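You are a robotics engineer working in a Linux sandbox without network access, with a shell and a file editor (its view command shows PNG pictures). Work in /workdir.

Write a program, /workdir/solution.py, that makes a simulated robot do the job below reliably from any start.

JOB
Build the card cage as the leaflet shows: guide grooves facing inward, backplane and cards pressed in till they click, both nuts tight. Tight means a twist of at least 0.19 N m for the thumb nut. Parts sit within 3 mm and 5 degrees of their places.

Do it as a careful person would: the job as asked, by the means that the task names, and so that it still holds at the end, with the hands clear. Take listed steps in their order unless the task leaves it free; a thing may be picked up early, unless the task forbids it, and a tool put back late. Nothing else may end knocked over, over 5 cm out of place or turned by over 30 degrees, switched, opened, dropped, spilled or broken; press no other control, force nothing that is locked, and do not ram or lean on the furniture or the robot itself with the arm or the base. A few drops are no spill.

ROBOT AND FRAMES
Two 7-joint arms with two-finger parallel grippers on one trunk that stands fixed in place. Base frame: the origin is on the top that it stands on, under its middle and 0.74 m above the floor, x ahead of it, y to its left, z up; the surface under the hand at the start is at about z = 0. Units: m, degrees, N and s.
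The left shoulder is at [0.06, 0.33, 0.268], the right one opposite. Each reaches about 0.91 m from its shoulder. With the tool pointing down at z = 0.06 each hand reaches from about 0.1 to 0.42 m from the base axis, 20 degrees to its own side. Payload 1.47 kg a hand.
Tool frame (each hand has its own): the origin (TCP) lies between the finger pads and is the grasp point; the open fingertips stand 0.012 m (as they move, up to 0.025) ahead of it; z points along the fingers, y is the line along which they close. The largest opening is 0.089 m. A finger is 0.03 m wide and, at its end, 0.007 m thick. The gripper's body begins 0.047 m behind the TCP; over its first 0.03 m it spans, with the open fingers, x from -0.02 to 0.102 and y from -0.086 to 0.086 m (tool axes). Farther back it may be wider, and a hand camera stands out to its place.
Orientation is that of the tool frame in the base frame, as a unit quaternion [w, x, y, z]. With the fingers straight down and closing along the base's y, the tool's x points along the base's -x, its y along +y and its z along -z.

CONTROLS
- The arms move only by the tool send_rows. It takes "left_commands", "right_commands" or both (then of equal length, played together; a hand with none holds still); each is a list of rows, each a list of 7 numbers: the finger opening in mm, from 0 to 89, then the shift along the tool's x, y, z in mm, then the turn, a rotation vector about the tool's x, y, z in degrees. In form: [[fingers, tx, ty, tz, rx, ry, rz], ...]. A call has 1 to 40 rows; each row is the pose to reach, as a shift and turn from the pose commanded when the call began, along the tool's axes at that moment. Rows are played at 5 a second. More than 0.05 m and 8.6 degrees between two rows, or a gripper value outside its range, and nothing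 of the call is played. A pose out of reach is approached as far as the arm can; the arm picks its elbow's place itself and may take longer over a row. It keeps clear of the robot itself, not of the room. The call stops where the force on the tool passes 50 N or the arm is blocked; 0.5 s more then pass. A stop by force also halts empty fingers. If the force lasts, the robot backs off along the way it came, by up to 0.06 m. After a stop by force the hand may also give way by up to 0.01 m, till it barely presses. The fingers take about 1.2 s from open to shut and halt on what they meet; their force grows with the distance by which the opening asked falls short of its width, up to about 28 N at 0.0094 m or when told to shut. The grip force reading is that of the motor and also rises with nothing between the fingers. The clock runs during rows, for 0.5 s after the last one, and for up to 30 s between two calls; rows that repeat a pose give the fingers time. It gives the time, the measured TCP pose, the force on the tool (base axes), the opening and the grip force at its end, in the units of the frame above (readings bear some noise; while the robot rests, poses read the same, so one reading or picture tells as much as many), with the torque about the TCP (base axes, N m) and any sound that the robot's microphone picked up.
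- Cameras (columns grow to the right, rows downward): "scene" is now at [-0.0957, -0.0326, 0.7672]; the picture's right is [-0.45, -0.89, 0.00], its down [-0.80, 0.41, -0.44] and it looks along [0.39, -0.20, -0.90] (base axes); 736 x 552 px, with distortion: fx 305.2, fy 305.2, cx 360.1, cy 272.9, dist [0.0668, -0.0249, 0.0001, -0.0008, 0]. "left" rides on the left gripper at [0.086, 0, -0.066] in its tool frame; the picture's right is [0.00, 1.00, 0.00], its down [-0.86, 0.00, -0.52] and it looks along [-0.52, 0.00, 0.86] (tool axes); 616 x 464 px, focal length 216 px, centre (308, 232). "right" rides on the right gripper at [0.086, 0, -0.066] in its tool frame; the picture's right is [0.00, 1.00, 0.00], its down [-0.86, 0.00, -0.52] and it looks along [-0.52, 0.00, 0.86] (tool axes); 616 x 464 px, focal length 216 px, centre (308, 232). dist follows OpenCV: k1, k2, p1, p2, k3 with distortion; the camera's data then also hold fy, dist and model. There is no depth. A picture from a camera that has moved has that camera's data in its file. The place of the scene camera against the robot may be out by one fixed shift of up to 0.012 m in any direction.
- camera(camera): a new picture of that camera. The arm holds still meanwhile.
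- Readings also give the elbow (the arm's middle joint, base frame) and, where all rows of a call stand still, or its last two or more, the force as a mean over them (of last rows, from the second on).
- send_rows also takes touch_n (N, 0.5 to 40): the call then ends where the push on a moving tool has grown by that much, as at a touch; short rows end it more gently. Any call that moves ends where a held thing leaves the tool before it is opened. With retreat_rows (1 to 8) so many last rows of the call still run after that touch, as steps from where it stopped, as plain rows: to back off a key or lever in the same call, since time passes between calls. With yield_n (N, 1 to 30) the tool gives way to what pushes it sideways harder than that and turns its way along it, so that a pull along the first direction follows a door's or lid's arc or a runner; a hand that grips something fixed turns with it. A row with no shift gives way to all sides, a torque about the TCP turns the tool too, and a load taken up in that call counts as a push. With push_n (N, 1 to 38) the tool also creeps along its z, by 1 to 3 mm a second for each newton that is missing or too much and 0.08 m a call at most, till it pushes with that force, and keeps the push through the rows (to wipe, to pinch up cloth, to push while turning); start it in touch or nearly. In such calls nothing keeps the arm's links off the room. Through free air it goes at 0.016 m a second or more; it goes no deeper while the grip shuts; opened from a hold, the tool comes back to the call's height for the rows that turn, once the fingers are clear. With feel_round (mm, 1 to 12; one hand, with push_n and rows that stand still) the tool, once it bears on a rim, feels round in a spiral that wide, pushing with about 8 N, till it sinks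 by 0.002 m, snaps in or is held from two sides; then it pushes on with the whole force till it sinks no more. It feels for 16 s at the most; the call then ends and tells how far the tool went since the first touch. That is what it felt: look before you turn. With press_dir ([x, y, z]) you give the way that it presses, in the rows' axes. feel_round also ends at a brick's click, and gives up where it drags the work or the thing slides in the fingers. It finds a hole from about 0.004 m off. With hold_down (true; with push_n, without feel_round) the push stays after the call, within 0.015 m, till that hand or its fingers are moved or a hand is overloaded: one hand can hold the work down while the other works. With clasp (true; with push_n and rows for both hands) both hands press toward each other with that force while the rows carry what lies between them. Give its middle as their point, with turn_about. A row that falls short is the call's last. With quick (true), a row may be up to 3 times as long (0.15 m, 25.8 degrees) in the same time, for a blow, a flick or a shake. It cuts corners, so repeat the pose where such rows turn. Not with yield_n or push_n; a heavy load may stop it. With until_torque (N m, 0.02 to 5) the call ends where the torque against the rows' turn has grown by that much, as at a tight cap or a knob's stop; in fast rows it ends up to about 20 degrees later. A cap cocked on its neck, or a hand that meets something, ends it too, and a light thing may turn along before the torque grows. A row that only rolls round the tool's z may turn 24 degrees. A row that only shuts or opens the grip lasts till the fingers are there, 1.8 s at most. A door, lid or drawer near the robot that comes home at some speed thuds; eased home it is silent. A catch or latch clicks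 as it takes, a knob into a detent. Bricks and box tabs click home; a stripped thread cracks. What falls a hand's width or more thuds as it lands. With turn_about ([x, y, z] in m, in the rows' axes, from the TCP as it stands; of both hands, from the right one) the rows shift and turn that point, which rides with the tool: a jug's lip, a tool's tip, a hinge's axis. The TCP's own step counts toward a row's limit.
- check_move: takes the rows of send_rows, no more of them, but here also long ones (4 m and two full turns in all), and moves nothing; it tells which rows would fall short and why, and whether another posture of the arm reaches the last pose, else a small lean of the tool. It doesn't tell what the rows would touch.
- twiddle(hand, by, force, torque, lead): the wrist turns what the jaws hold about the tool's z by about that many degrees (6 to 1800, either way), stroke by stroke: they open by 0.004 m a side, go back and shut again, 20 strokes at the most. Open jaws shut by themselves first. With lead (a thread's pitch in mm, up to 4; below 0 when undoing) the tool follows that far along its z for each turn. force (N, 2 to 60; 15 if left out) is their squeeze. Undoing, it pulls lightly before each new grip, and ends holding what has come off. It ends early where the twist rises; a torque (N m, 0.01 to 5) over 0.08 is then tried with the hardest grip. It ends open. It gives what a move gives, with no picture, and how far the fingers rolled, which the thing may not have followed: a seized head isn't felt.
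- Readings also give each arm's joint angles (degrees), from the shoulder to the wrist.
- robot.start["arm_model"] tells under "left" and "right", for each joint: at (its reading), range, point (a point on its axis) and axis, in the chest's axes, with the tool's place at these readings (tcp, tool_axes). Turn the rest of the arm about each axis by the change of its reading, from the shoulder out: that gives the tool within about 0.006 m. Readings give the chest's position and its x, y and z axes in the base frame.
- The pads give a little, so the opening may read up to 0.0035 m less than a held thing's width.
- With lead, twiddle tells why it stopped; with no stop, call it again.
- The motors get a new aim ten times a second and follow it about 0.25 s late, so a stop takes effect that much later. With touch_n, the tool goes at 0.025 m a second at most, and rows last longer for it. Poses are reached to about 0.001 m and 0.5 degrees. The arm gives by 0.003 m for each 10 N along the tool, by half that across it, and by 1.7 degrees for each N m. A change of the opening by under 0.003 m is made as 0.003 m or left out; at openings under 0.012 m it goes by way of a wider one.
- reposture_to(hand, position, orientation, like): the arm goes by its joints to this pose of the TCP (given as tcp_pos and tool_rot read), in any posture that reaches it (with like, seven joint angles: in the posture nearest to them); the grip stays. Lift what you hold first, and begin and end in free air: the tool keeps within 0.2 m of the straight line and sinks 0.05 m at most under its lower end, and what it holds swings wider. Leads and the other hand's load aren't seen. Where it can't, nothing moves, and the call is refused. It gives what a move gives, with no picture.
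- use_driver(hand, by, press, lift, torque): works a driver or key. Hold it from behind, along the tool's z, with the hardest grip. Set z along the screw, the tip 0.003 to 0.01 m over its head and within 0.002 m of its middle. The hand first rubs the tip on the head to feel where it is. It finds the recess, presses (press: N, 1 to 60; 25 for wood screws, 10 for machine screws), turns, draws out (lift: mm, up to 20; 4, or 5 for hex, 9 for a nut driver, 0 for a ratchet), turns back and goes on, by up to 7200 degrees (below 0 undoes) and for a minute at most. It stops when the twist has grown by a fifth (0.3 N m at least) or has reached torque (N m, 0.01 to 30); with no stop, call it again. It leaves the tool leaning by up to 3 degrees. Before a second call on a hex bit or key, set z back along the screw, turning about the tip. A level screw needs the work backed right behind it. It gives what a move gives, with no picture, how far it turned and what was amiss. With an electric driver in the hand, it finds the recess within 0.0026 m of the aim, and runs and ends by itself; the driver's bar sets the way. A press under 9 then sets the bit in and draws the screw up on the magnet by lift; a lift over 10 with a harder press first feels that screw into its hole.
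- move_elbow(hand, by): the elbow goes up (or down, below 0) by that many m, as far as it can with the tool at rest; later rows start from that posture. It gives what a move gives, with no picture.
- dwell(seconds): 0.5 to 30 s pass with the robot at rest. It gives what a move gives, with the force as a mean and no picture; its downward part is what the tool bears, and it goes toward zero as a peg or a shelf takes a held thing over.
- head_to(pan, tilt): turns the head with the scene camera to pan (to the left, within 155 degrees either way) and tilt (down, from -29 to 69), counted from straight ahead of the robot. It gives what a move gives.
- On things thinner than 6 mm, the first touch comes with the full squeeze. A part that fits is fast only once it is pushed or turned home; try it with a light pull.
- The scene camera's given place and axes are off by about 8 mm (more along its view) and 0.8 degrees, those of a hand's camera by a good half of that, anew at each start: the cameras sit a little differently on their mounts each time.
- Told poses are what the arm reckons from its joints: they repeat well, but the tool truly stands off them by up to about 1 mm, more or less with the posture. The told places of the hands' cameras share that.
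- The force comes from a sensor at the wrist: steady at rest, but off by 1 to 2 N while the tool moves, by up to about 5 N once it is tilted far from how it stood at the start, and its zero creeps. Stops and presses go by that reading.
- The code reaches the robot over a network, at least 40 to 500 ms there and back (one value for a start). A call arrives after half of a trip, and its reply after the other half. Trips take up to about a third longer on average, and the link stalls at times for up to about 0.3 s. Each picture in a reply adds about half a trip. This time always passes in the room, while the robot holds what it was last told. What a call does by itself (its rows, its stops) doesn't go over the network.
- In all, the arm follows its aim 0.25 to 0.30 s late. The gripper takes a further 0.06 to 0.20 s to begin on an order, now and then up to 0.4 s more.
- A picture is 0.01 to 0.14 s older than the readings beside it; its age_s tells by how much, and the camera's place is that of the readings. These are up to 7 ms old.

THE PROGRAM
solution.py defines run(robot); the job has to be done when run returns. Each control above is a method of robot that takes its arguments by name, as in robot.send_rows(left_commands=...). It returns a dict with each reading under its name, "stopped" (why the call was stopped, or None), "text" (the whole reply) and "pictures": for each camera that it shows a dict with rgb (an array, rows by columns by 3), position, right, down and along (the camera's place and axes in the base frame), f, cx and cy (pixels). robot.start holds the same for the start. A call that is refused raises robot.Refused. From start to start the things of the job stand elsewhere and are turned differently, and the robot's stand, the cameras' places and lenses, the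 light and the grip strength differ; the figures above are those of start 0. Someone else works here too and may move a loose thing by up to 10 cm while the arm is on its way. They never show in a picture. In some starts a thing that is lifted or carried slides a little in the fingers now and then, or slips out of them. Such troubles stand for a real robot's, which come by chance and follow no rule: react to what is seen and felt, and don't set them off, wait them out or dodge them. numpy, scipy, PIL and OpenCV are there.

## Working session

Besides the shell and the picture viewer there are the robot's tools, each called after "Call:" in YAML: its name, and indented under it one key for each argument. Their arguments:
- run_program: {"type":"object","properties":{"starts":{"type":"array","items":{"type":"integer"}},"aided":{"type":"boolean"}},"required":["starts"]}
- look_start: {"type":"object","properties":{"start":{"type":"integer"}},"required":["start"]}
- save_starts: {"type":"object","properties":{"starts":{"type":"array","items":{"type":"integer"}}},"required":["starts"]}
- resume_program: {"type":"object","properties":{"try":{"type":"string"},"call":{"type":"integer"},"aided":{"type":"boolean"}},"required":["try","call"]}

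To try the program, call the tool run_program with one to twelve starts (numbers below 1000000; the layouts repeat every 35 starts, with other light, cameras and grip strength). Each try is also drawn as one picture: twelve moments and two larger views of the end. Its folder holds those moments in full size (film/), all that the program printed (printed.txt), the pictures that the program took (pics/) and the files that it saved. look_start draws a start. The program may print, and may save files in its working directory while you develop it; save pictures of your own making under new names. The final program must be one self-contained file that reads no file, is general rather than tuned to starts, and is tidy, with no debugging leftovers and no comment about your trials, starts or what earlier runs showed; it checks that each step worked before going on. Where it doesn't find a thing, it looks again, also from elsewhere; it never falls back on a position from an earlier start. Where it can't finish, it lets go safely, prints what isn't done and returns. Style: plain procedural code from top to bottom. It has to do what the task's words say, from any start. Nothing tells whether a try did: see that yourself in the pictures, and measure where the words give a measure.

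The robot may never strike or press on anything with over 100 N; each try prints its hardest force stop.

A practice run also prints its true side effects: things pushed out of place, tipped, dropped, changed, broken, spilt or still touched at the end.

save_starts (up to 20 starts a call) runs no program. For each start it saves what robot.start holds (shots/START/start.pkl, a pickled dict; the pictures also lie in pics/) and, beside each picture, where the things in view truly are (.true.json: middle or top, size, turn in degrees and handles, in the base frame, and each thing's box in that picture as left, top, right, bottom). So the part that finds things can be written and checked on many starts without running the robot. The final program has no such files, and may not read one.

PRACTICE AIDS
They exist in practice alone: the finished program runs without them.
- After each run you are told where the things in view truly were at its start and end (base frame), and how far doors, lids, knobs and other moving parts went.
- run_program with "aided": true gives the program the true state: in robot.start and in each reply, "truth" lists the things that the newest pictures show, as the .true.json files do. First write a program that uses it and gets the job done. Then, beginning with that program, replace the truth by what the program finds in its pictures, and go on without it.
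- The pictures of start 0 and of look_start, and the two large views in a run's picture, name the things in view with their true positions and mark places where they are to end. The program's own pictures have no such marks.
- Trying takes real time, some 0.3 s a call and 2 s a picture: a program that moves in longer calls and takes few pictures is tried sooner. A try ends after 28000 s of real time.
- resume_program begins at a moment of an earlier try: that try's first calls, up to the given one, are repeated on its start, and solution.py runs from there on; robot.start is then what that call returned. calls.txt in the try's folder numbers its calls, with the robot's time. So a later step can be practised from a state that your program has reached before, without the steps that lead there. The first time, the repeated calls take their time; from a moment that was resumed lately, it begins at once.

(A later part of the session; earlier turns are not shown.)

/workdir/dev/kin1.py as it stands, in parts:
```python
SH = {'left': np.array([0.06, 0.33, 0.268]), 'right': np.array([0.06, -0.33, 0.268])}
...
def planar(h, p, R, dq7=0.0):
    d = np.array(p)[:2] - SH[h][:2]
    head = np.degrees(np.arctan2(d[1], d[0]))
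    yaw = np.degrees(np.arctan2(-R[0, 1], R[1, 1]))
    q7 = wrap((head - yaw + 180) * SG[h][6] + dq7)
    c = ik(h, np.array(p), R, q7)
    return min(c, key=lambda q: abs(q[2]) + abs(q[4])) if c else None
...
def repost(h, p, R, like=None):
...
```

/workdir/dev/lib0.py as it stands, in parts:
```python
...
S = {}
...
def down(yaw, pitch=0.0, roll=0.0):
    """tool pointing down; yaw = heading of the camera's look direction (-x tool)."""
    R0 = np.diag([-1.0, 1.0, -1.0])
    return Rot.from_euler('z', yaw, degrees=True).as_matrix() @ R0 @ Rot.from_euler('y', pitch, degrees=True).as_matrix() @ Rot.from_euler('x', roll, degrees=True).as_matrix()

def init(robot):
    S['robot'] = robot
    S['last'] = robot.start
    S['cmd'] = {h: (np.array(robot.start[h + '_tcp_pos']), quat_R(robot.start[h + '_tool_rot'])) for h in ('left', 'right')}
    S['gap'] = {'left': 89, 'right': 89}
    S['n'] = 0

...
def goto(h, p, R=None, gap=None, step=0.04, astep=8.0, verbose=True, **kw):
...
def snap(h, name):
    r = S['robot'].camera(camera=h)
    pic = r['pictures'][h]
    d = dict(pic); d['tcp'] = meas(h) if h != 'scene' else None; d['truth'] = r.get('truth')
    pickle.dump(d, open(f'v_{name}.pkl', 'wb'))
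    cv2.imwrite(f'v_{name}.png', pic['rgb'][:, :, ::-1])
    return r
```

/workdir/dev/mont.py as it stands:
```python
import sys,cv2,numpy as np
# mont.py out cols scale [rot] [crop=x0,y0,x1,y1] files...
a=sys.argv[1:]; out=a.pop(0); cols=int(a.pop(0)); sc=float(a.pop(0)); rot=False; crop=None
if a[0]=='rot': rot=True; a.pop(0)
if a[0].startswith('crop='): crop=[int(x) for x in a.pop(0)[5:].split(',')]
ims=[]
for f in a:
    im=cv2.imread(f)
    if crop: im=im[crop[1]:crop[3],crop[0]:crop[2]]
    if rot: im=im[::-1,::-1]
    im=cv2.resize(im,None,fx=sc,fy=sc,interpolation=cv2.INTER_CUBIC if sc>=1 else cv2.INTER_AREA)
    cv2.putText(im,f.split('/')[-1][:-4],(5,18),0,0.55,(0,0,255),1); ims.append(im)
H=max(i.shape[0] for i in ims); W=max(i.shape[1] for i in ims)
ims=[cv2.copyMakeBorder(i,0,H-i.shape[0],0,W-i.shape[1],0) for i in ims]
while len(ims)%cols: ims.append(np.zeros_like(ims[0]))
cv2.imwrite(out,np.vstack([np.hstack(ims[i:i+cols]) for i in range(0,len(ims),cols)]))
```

```bash
cd /workdir
cat > dev/ex3.py <<'E'

import builtins
LOG = open('log.txt', 'w')
def print(*a): builtins.print(*a, file=LOG, flush=True)

def at(c, yaw, u, v):
    a = np.radians(yaw); return np.array([c[0] + u * np.cos(a) - v * np.sin(a), c[1] + u * np.sin(a) + v * np.cos(a)])

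def view(h, xy, z, yaw, name, pitch=0, gap=89, top=0.2):
    R = down(yaw, pitch)
    p0, R0 = S['cmd'][h]
    if p0[2] < top: goto(h, [p0[0], p0[1], top])
    q = planar(h, [*xy, max(z, top)], R)
    if q is None or abs(q[6]) > 170 or repost(h, [*xy, max(z, top)], R) is None:
        print('skip', name); return
    if z < top or gap != S['gap'][h]: goto(h, [*xy, z], R, gap=gap)
    snap(h, name)

def run(robot):
    init(robot)
    repost('right', [0.2, -0.6, 0.3], down(120))
    C, cy = (0.374, 0.145), -101
    for h in ('left', 'right'):
        head = np.degrees(np.arctan2(*(np.array(C) - SH[h][:2])[::-1]))
        repost(h, [*C, 0.16], down(head + 180 - 135))
        for k in range(7):
            goto(h, [*C, 0.16], down(head + 180 - 135 + 45 * k)); snap(h, f'{h[0]}_spin{k}')
        if h == 'left':
            for k, (u, v, z, yw, pt) in enumerate([(0, 0.15, 0.16, 90, 0), (0, -0.15, 0.16, -90, 0), (0, -0.02, 0.16, 90, -25), (0, 0.02, 0.16, -90, -25), (0.17, 0.03, 0.15, 0, 0), (-0.17, 0.03, 0.15, 180, 0), (0.06, 0, 0.15, 0, -20), (-0.06, 0, 0.15, 180, -20)]):
                view(h, at(C, cy, u, v), z, cy + yw, f'l_cage{k}', pt)
            for k, (u, v, yw) in enumerate([(0, 0.0, 90), (0, -0.0, -90), (0, 0.1, 90), (0, -0.1, -90)]):
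                if k != 2: view(h, at(C, cy, u, v), 0.07 if k < 2 else 0.05, cy + yw, f'l_cagelow{k}', gap=10)
            goto(h, S['cmd'][h][0] * [1, 1, 0] + [0, 0, 0.2]); goto(h, S['cmd'][h][0], gap=89)
            G = (0.375, 0.395)
            for k, (u, v, z, yw, pt) in enumerate([(0, 0, 0.12, 180, 0), (-0.06, 0, 0.115, 180, 0), (0, 0, 0.12, 90, 0), (0, 0.08, 0.115, 90, 0), (0, 0, 0.12, -90, 0), (0, -0.08, 0.115, -90, 0), (0, 0, 0.12, 45, 0), (0, 0, 0.12, -135, 0), (0.04, 0, 0.13, 180, -30), (0.0, 0.05, 0.13, -90, -30)]):
                view(h, at(G, 0, u, v), z, yw, f'l_guide{k}', pt)
            B, by = (0.279, 0.570), -154
            for k, (u, v, z, yw) in enumerate([(0, 0, 0.04, 90), (0, 0.07, 0.04, 90), (0, 0, 0.04, -90), (0, -0.07, 0.04, -90), (0, 0, 0.04, 0), (0.06, 0, 0.04, 0), (0, 0, 0.06, 45), (0, 0, 0.06, -45), (0, 0, 0.1, 135)]):
                view(h, at(B, by, u, v), z, by + yw, f'l_bp{k}')
            goto(h, S['cmd'][h][0] * [1, 1, 0] + [0, 0, 0.25])
            repost('left', [0.2, 0.6, 0.3], down(-120))
        else:
            K = (0.345, -0.10)
            for k, (u, v, z, yw, pt) in enumerate([(0, 0, 0.125, 180, 0), (-0.07, 0, 0.125, 180, 0), (0, 0, 0.125, 90, 0), (0, -0.1, 0.125, 90, 0), (0, 0, 0.125, -90, 0), (0, 0.1, 0.15, -90, 0), (0, 0, 0.125, 0, 0), (0, 0, 0.125, -45, 0), (0, 0, 0.125, 135, 0), (0.06, 0, 0.14, 180, -30), (0.0, -0.12, 0.1, 90, -35)]):
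                view(h, at(K, 0, u, v), z, yw, f'r_card{k}', pt)
            N = (0.307, -0.319)
            for k, (u, v, z, yw) in enumerate([(0, 0, 0.04, 180), (0, 0.07, 0.03, 90), (0, -0.07, 0.03, -90), (0.02, 0, 0.04, -90)]):
                view(h, at(N, 0, u, v), z, yw, f'r_nut{k}')
            A = (0.111, -0.035)
            for k, (u, v, z, yw) in enumerate([(0, 0, 0.06, 180), (0.02, 0, 0.12, -135), (0.02, 0, 0.12, 135), (0.02, 0.0, 0.05, -90)]):
                view(h, at(A, 0, u, v), z, yw, f'r_bar{k}')
            goto(h, S['cmd'][h][0] * [1, 1, 0] + [0, 0, 0.25])
    # each gripper as the other hand sees it
    repost('right', [0.30, -0.06, 0.33], down(90, -50) @ np.eye(3), like=planar('right', [0.30, -0.06, 0.33], down(100, -50)) * 1.0)
    for k, yw in enumerate([90, 180]):
        repost('left', [0.30, 0.12, 0.27], down(yw))
        for g in (89, 30, 12):
            goto('left', S['cmd']['left'][0], gap=g); goto('left', S['cmd']['left'][0]); snap('right', f'r_grip{k}_{g}')
            if k == 0: snap('left', f'l_self_{g}')
E
cat dev/lib0.py dev/kin1.py dev/ex3.py > solution.py
```

```text
(no output)
```

Call:
run_program:
  starts: [9]

```text
start 9: the program ran to its end; ended at 405 s after 255 calls; force stops 0; side effects: none; picture: runs/006_start9/film.png
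truly, at the start (base frame, m): cage chassis middle [0.374, 0.145, 0.064], turned -101.0 degrees; card guide middle [0.349, 0.455, 0.048], turned 90.0 degrees; card guide middle [0.349, 0.415, 0.048], turned 90.0 degrees; card guide middle [0.349, 0.375, 0.048], turned 90.0 degrees; card guide middle [0.349, 0.335, 0.048], turned 90.0 degrees; card guide middle [0.401, 0.455, 0.048], turned -90.0 degrees; card guide middle [0.401, 0.415, 0.048], turned -90.0 degrees; card guide middle [0.401, 0.375, 0.048], turned -90.0 degrees; card guide middle [0.401, 0.335, 0.048], turned -90.0 degrees; hold-down bar middle [0.111, -0.035, 0.006], turned -88.0 degrees; backplane middle [0.279, 0.57, 0.008], turned -154.0 degrees; red card middle [0.345, -0.122, 0.053], turned -90.0 degrees; green card middle [0.345, -0.034, 0.053], turned -90.0 degrees; blue card middle [0.345, -0.166, 0.053], turned -90.0 degrees; yellow card middle [0.345, -0.078, 0.053], turned -90.0 degrees; thumb nut middle [0.307, -0.319, 0.007], turned 68.0 degrees
truly, at the end (base frame, m): cage chassis middle [0.374, 0.145, 0.064], turned -101.0 degrees; card guide middle [0.349, 0.455, 0.048], turned 90.0 degrees; card guide middle [0.349, 0.415, 0.048], turned 90.0 degrees; card guide middle [0.349, 0.375, 0.048], turned 90.0 degrees; card guide middle [0.349, 0.335, 0.048], turned 90.0 degrees; card guide middle [0.401, 0.455, 0.048], turned -90.0 degrees; card guide middle [0.401, 0.415, 0.048], turned -90.0 degrees; card guide middle [0.401, 0.375, 0.048], turned -90.0 degrees; card guide middle [0.401, 0.335, 0.048], turned -90.0 degrees; hold-down bar middle [0.111, -0.035, 0.006], turned -88.0 degrees; backplane middle [0.279, 0.57, 0.008], turned -154.0 degrees; red card middle [0.345,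 -0.122, 0.053], turned -90.0 degrees; green card middle [0.345, -0.034, 0.053], turned -90.0 degrees; blue card middle [0.345, -0.166, 0.053], turned -90.0 degrees; yellow card middle [0.345, -0.078, 0.053], turned -90.0 degrees; thumb nut middle [0.307, -0.319, 0.007], turned 68.0 degrees
```

```bash
cd /workdir; R=runs/006_start9; grep -E "skip|REFUSED|stop [^N]" $R/log.txt | cut -c1-300; head -12 $R/log.txt | cut -c1-220; tail -8 $R/log.txt | cut -c1-250; python3 dev/mont.py pics/a.png 3 1.05 rot $R/v_r_grip*.png $R/v_l_self*.png;  python3 dev/mont.py pics/b.png 3 1.05 rot $R/v_l_cage*.png
```

```text
repost right [ 0.2 -0.6  0.3] like [-62.6, -34.6, 0.0, 136.0, 0.0, 78.5, -2.6] got [-60.5, -34.5, -1.5, 135.9, -0.9, 78.7, -1.2] err [0.3 0.  0.3] [ 0.06  0.1  -0.26] dt 3.6 None
repost left [0.374 0.145 0.16 ] like [30.5, -15.0, -0.0, 144.5, -0.0, 50.5, -135.0] got [31.1, -15.1, -0.4, 144.6, -0.2, 50.4, -135.0] err [-0.2 -0.4 -0.1] [ 0.01 -0.11 -0.24] dt 2.0 None
goto left [0.374 0.145 0.16 ] err mm [-0.2 -0.1  0.4] deg [ 0.03 -0.23 -0.24] stop None F [0.1, 0.1, -0.1] q [31.1, -15.3, -0.5, 144.7, -0.3, 50.3, -135.0] t 6.7
goto left [0.374 0.145 0.16 ] err mm [0.4 0.1 0.1] deg [-0.16  0.04  0.09] stop None F [-0.1, -0.3, 0.3] q [25.6, -15.1, 4.7, 144.4, 1.8, 50.6, -91.4] t 9.2
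goto left [0.374 0.145 0.16 ] err mm [ 0.6  0.2 -0.2] deg [-0.25  0.05  0.21] stop None F [0.2, 0.0, -0.1] q [20.1, -15.3, 10.1, 144.5, 3.7, 50.5, -47.9] t 11.8
goto left [0.374 0.145 0.16 ] err mm [0.6 0.2 0.4] deg [-0.14 -0.08  0.02] stop None F [0.0, -0.2, 0.1] q [14.4, -15.7, 15.6, 144.5, 5.6, 50.6, -4.6] t 14.2
goto left [0.374 0.145 0.16 ] err mm [0. 0. 0.] deg [-0.1  -0.13  0.21] stop None F [0.2, -0.3, 0.0] q [8.5, -16.4, 21.5, 144.6, 7.7, 50.7, 39.1] t 16.9
goto left [0.374 0.145 0.16 ] err mm [ 0.3  0.  -0.3] deg [ 0.01 -0.26 -0.16] stop None F [0.3, 0.0, 0.0] q [2.4, -17.1, 27.6, 144.5, 10.0, 50.9, 81.9] t 19.4
goto left [0.374 0.145 0.16 ] err mm [ 0.2  0.4 -0.3] deg [ 0.02 -0.16 -0.11] stop None F [0.2, 0.0, -0.1] q [-4.4, -18.2, 34.1, 144.3, 12.7, 51.5, 124.8] t 21.9
goto left [0.374 0.145 0.2  ] err mm [-0.3 -0.1  0.1] deg [ 0.02 -0.16 -0.2 ] stop None F [0.4, -0.3, -0.1] q [-3.9, -22.2, 32.1, 140.3, 13.4, 59.2, 123.6] t 23.6
repost left [0.521 0.116 0.2  ] like [24.9, 8.8, 0.0, 111.0, -0.0, 60.2, -166.1] got [18.4, 8.8, 6.8, 111.1, -1.0, 60.1, -165.3] err [-0.2 -0.5  0.5] [-0.13 -0.1   0.09] dt 6.7 None
goto left [0.5212 0.1164 0.16  ] err mm [-0.2 -0.2  0.1] deg [-0.13 -0.1   0.09] stop None F [0.2, -0.1, -0.2] q [23.9, 11.4, 0.9, 114.6, -0.1, 54.0, -166.0] t 31.6
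goto left [0.3  0.12 0.27] err mm [-0.1  0.2 -0.1] deg [-0.   -0.16  0.  ] stop None F [0.6, -0.4, 0.5] q [40.3, -31.5, 0.7, 138.9, 0.3, 72.4, -49.1] t 391.5
repost left [0.3  0.12 0.27] like [41.2, -31.2, -0.0, 138.7, 0.0, 72.5, 41.2] got [39.1, -31.1, 1.7, 138.6, 0.9, 72.7, 40.3] err [ 0.   0.  -0.4] [0.23 0.11 0.  ] dt 3.7 None
goto left [0.3  0.12 0.27] err mm [ 0.   0.1 -0.4] deg [ 0.23  0.11 -0.11] stop None F [0.6, -0.5, 0.4] q [39.1, -31.2, 1.7, 138.7, 0.9, 72.6, 40.3] t 397.2
goto left [0.3  0.12 0.27] err mm [ 0.   0.1 -0.5] deg [ 0.23  0.11 -0.11] stop None F [0.7, -0.3, 0.3] q [39.1, -31.2, 1.7, 138.7, 0.9, 72.6, 40.3] t 398.3
goto left [0.3  0.12 0.27] err mm [-0.1  0.1 -0.5] deg [ 0.23  0.11 -0.11] stop None F [0.7, -0.4, 0.1] q [39.1, -31.2, 1.7, 138.7, 0.9, 72.6, 40.3] t 400.8
goto left [0.3  0.12 0.27] err mm [-0.1  0.1 -0.5] deg [ 0.23  0.11 -0.11] stop None F [0.8, -0.5, 0.7] q [39.1, -31.2, 1.7, 138.7, 0.9, 72.6, 40.3] t 401.8
goto left [0.3  0.12 0.27] err mm [-0.1  0.1 -0.6] deg [ 0.23  0.11 -0.11] stop None F [0.7, -0.4, 0.2] q [39.1, -31.2, 1.7, 138.7, 0.9, 72.6, 40.3] t 403.7
goto left [0.3  0.12 0.27] err mm [-0.1  0.1 -0.6] deg [ 0.23  0.11 -0.11] stop None F [0.8, -0.5, 0.3] q [39.1, -31.2, 1.7, 138.7, 0.9, 72.6, 40.3] t 404.8
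```

View /workdir/pics/a.png

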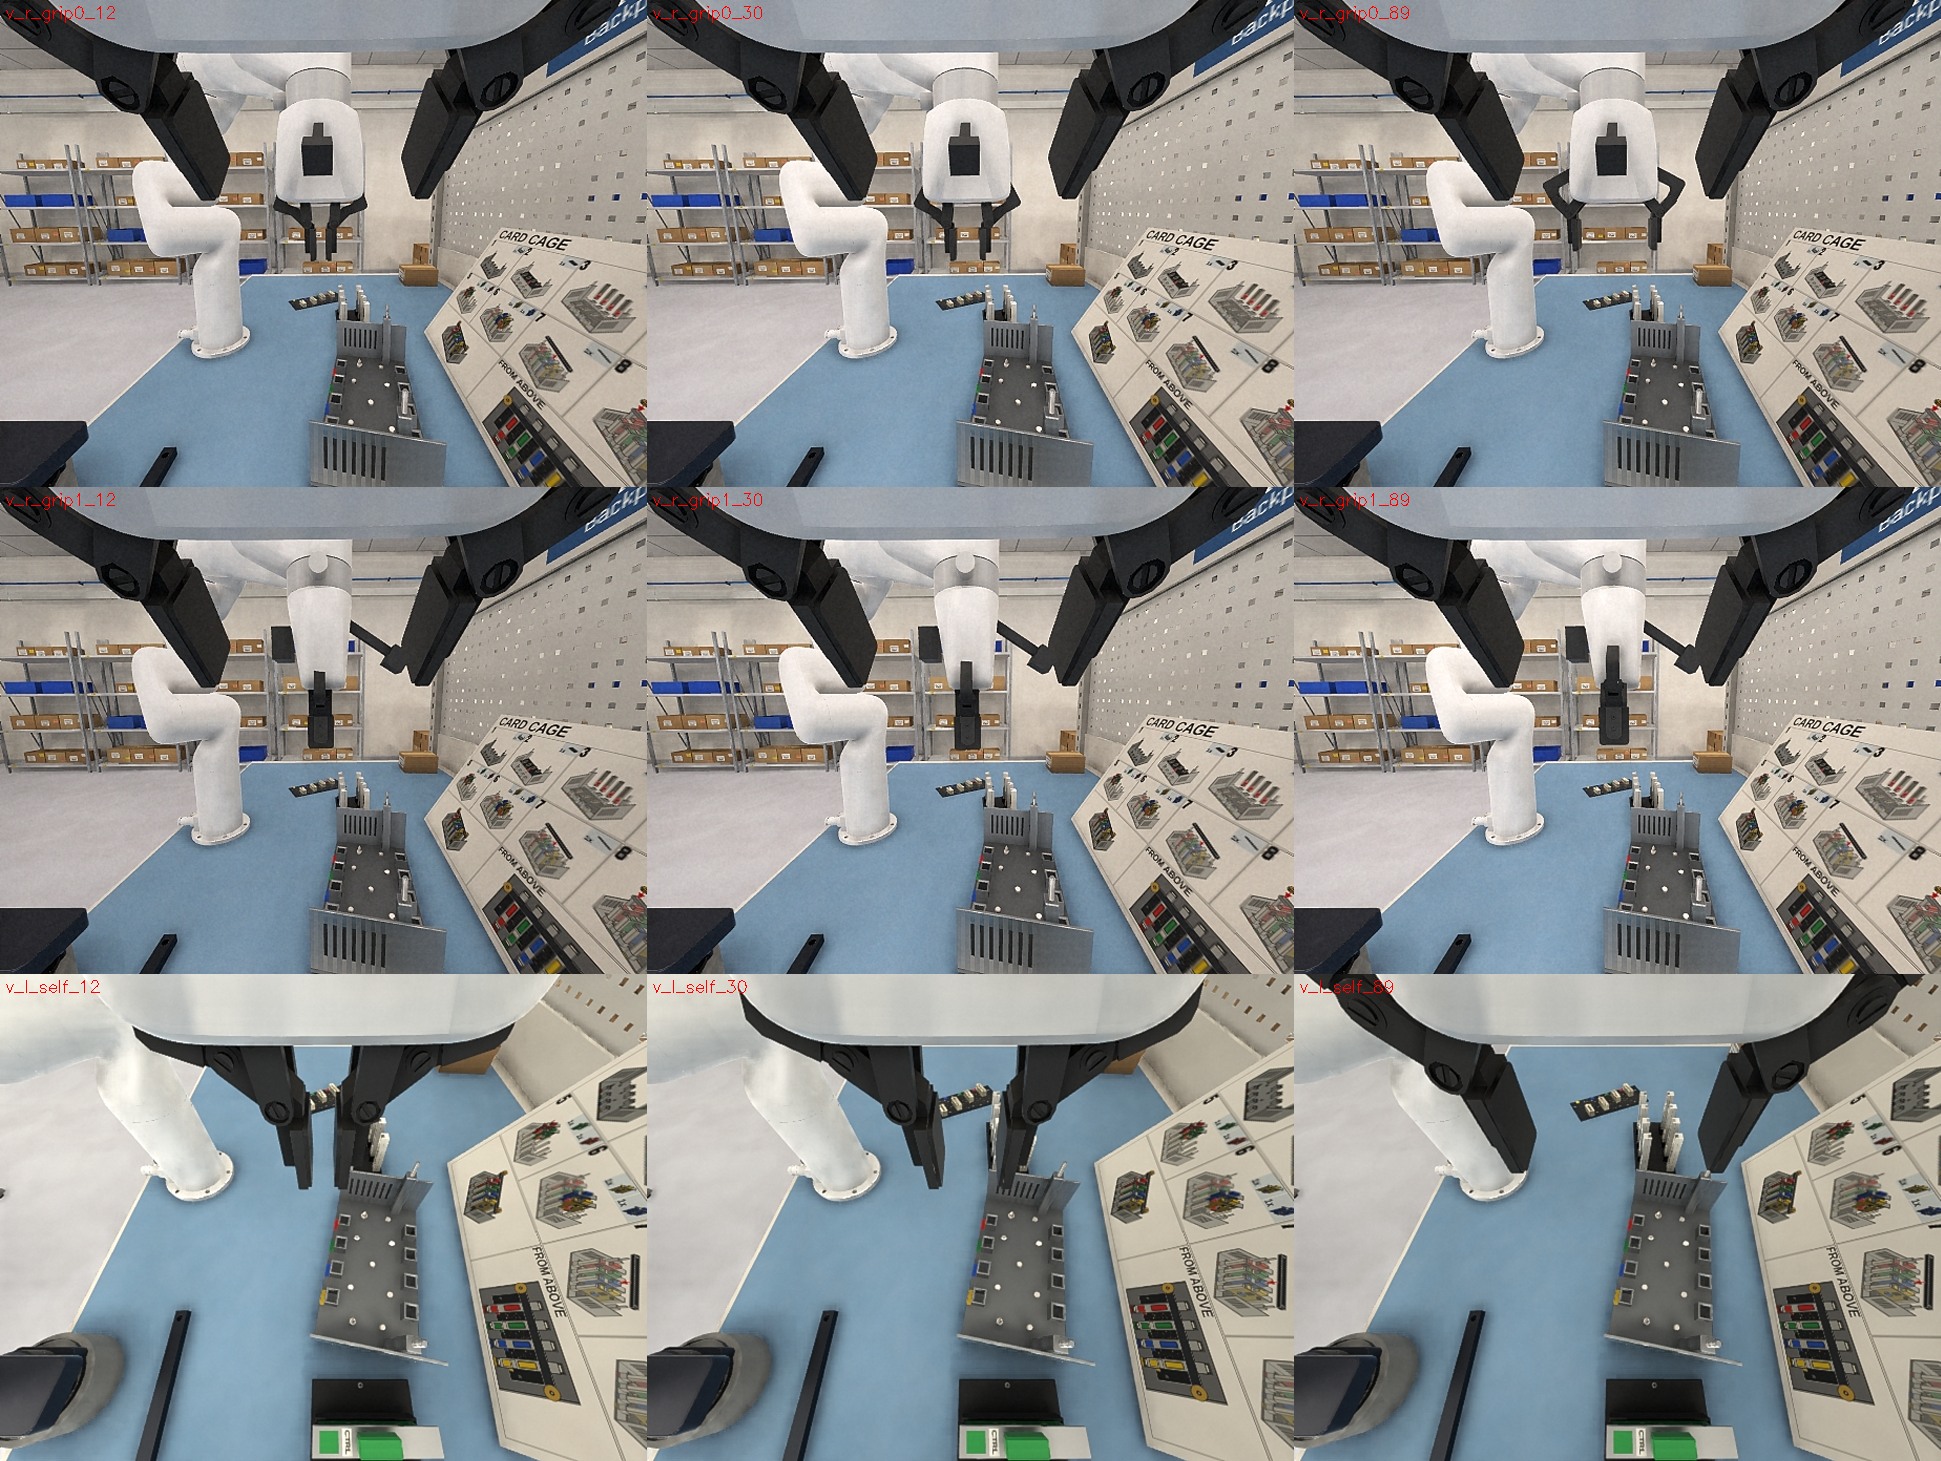

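```bash
cd /workdir; R=runs/006_start9; python3 dev/mont.py pics/a.png 2 1.6 rot crop=0,0,616,400 $R/v_l_cagelow0.png $R/v_l_cagelow3.png $R/v_l_cagelow1.png $R/v_l_cage4.png $R/v_l_cage0.png $R/v_l_cage7.png; python3 dev/mont.py pics/b.png 2 1.6 rot crop=0,0,616,400 $R/v_l_bp1.png $R/v_l_bp3.png $R/v_l_guide1.png $R/v_l_guide9.png $R/v_r_card10.png $R/v_r_card1.png
```

```text
(no output)
```

View /workdir/pics/a.png

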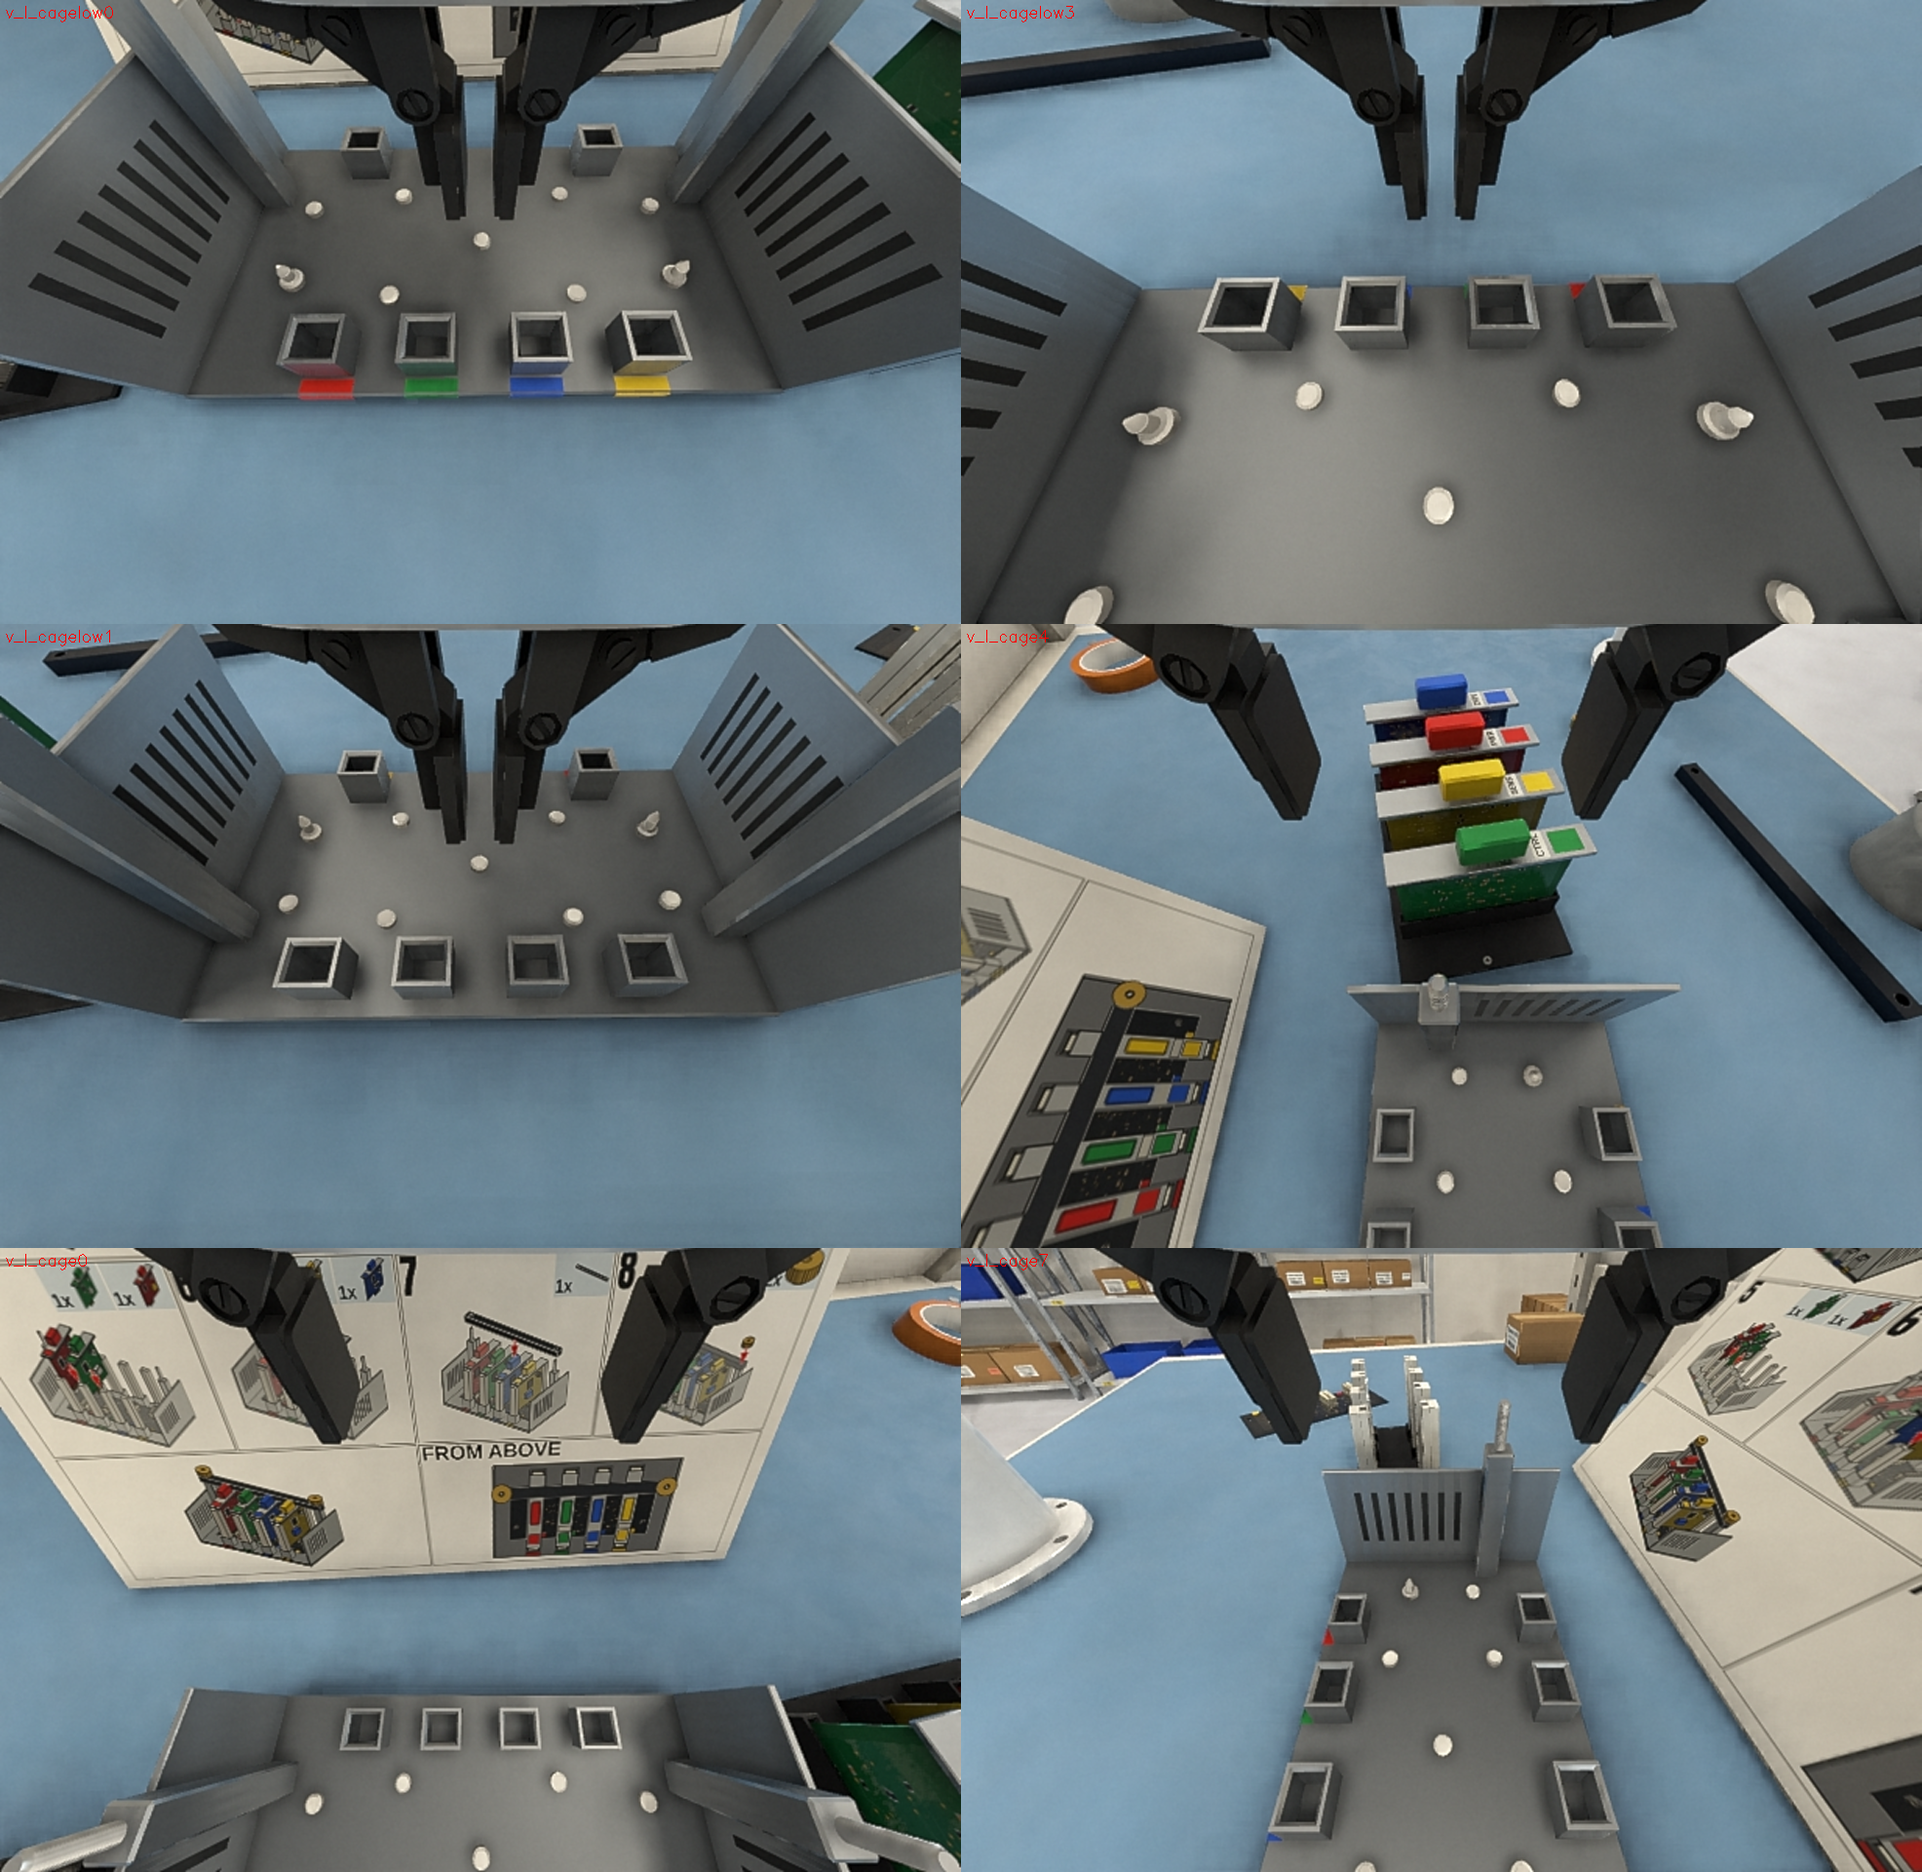

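View /workdir/pics/b.png

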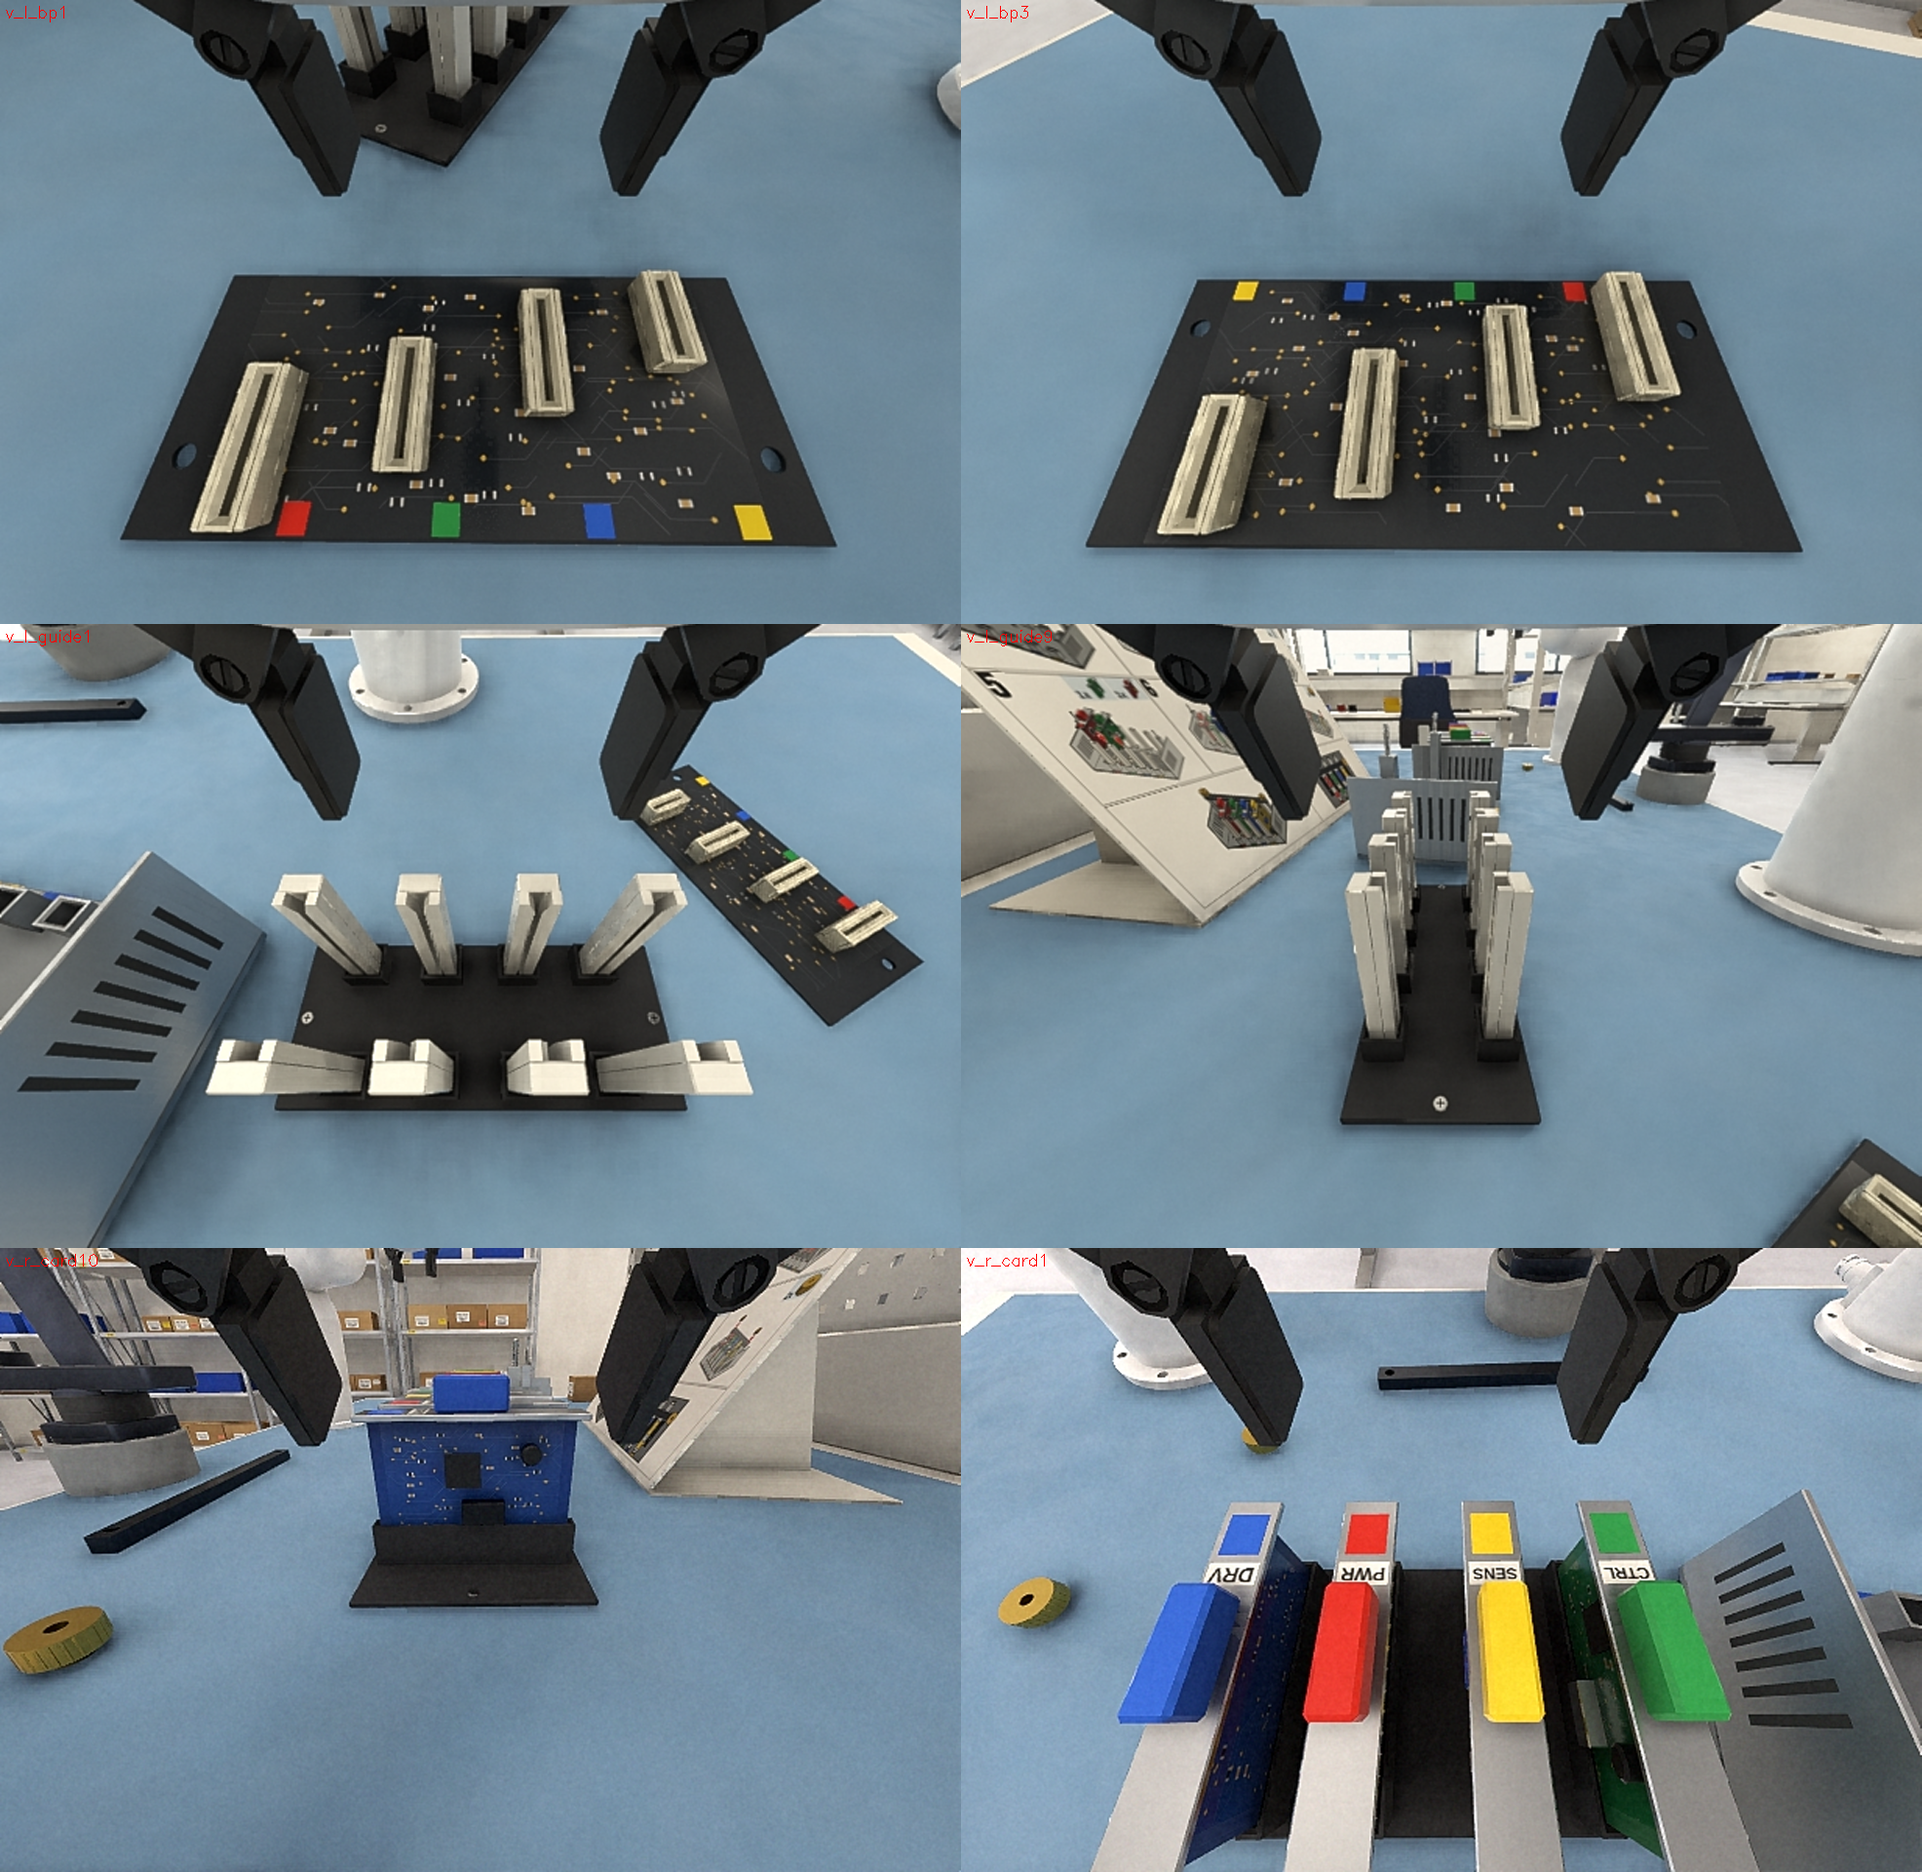

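```bash
cd /workdir; python3 - <<'E'
import pickle,glob,numpy as np
from scipy.spatial.transform import Rotation as Rot
np.set_printoptions(precision=4,suppress=True,linewidth=150)
for run in ('004_start0','006_start9'):
  P=[];Rs=[]
  for f in sorted(glob.glob(f'runs/{run}/v_*.pkl')):
    d=pickle.load(open(f,'rb')); p,R=d['tcp']
    Rc=np.array([d['right'],d['down'],d['along']]).T
    P.append(R.T@(d['position']-p)*1000); Rs.append(R.T@Rc)
  P=np.array(P); print(P.mean(0),P.std(0)); m=Rot.from_matrix(Rs).mean(); print(m.as_matrix(), np.degrees((m.inv()*Rot.from_matrix(Rs)).as_rotvec()).std(0))
print(np.degrees(np.arcsin(m.as_matrix()[0,2])), d['f'], d['position'], d['right'])
E
cat > dev/sweep.py <<'E'
import pickle,glob,numpy as np,cv2
def load(f):
    d=pickle.load(open(f,'rb'))
    return dict(rgb=d['rgb'],R=np.array([d['right'],d['down'],d['along']]).T,p=np.array(d['position'])*1000,f=d['f'],name=f.split('v_')[-1][:-4])
E
```

```text
[ 86.1875   0.3652 -65.9483] [0.4781 0.4308 0.8022]
[[-0.0002 -0.8561 -0.5168]
 [ 1.      0.0002 -0.0008]
 [ 0.0008 -0.5168  0.8561]] [0.0609 0.0849 0.0573]
[ 86.2916   0.1102 -66.1923] [0.6187 0.6508 0.9547]
[[ 0.0003 -0.8559 -0.5172]
 [ 1.      0.0003  0.0001]
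 [ 0.0001 -0.5172  0.8559]] [0.0888 0.0785 0.0676]
-31.142320812902334 216.1 [0.2885 0.1282 0.2269] [-0.1988  0.98   -0.0029]
```

```bash
cd /workdir; python3 - <<'E'
import pickle,glob,numpy as np,os,re
from scipy.spatial.transform import Rotation as Rot
np.set_printoptions(precision=2,suppress=True,linewidth=150)
fs=sorted(glob.glob(f'runs/006_start9/v_*.pkl'))
for f in fs[::3]:
    d=pickle.load(open(f,'rb')); p,R=d['tcp']
    Rc=np.array([d['right'],d['down'],d['along']]).T
    print(f[18:-4].ljust(16),R.T@(d['position']-p)*1000, p*1000, np.degrees(np.arcsin(-(R.T@Rc)[0,2])).round(2), d['age_s'])
P=[];A=[]
for s in range(35):
    d=pickle.load(open(f'shots/{s}/start.pkl','rb'))
    for h in ('left','right'):
        c=d[h] if h in d else d['pictures'][h]; m=d['arm_model'][h]
        R=np.array(m['tool_axes']).T; Rc=np.array([c['right'],c['down'],c['along']]).T
        P.append(R.T@(c['position']-np.array(m['tcp'])-d['chest position'])*1000); A.append(R.T@Rc)
print(np.mean(P,0),np.std(P,0)); m=Rot.from_matrix(A).mean(); print(np.round(m.as_matrix(),5).tolist(), np.degrees((m.inv()*Rot.from_matrix(A)).as_rotvec()).std(0))
E
head -12 runs/006_start9/calls.txt | cut -c1-200
```

```text
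l_bp0            [ 86.4   -0.57 -65.62] [278.9 569.4  39.9] 30.98 0.022
l_bp3            [ 87.02   1.13 -65.41] [247.8 633.   40.5] 31.27 0.049
l_bp6            [ 86.01  -0.74 -65.9 ] [278.4 569.3  59.9] 31.02 0.035
l_cage0          [ 86.68  -0.35 -65.09] [521.  116.2 160.1] 30.96 0.041
l_cage3          [ 86.13   0.52 -65.53] [393.6 141.1 159.5] 31.11 0.047
l_cage6          [ 85.94  -0.16 -65.91] [361.9  85.8 149.5] 31.14 0.05
l_cagelow1       [ 86.03   0.82 -65.35] [373.8 145.3  70. ] 31.2 0.049
l_guide1         [ 85.84   0.83 -65.84] [314.9 395.1 114.6] 31.09 0.038
l_guide4         [ 85.9   -0.69 -65.5 ] [374.9 394.9 120. ] 31.06 0.045
l_guide7         [ 85.58  -0.43 -65.26] [375.2 394.6 119.9] 31.16 0.047
l_self_12        [ 87.     0.61 -65.6 ] [299.9 120.2 269.9] 31.14 0.032
l_spin0          [ 87.23  -0.41 -65.25] [373.8 144.9 160.4] 31.04 0.034
l_spin3          [ 86.08   1.15 -65.39] [374.6 145.2 160.4] 31.18 0.049
l_spin6          [ 86.16  -0.95 -65.33] [374.2 145.4 159.7] 31.04 0.031
r_bar2           [ 86.51   0.12 -67.17] [131.  -34.5 120. ] 31.34 0.031
r_card1          [ 85.8   -0.13 -67.4 ] [275.1 -99.8 125.3] 31.16 0.022
r_card3          [ 86.19   0.02 -67.06] [ 345.2 -199.3  125.4] 31.26 0.03
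r_card6          [ 86.5   -0.15 -66.9 ] [345.2 -99.5 124.9] 31.07 0.037
r_card9          [ 85.57  -0.33 -67.3 ] [405.  -99.3 140.1] 31.19 0.026
r_grip0_89       [ 85.39   0.17 -66.34] [300.3 -59.9 330.7] 31.19 0.031
r_grip1_89       [ 85.39   0.17 -66.34] [300.3 -59.9 330.7] 31.19 0.034
r_nut2           [ 86.29  -0.39 -67.16] [ 306.3 -388.3   29.9] 31.19 0.03
r_spin1          [ 85.79  -0.06 -67.4 ] [374.  144.4 160. ] 31.19 0.038
r_spin4          [ 86.4    0.05 -67.72] [373.7 145.1 159.6] 31.04 0.024
[ 86.48  -0.03 -66.27] [0.61 0.52 0.94]
[[4e-05, -0.85585, -0.51723], [1.0, -8e-05, 0.0002], [-0.00021, -0.51723, 0.85585]] [0.05 0.05 0.05]
1 3.6 s reposture_to
2 5.6 s reposture_to
3 6.7 s send_rows
4 7.0 s camera
5 9.2 s send_rows
6 9.5 s camera
7 11.8 s send_rows
8 12.0 s camera
9 14.2 s send_rows
10 14.6 s camera
11 16.9 s send_rows
12 17.1 s camera
```

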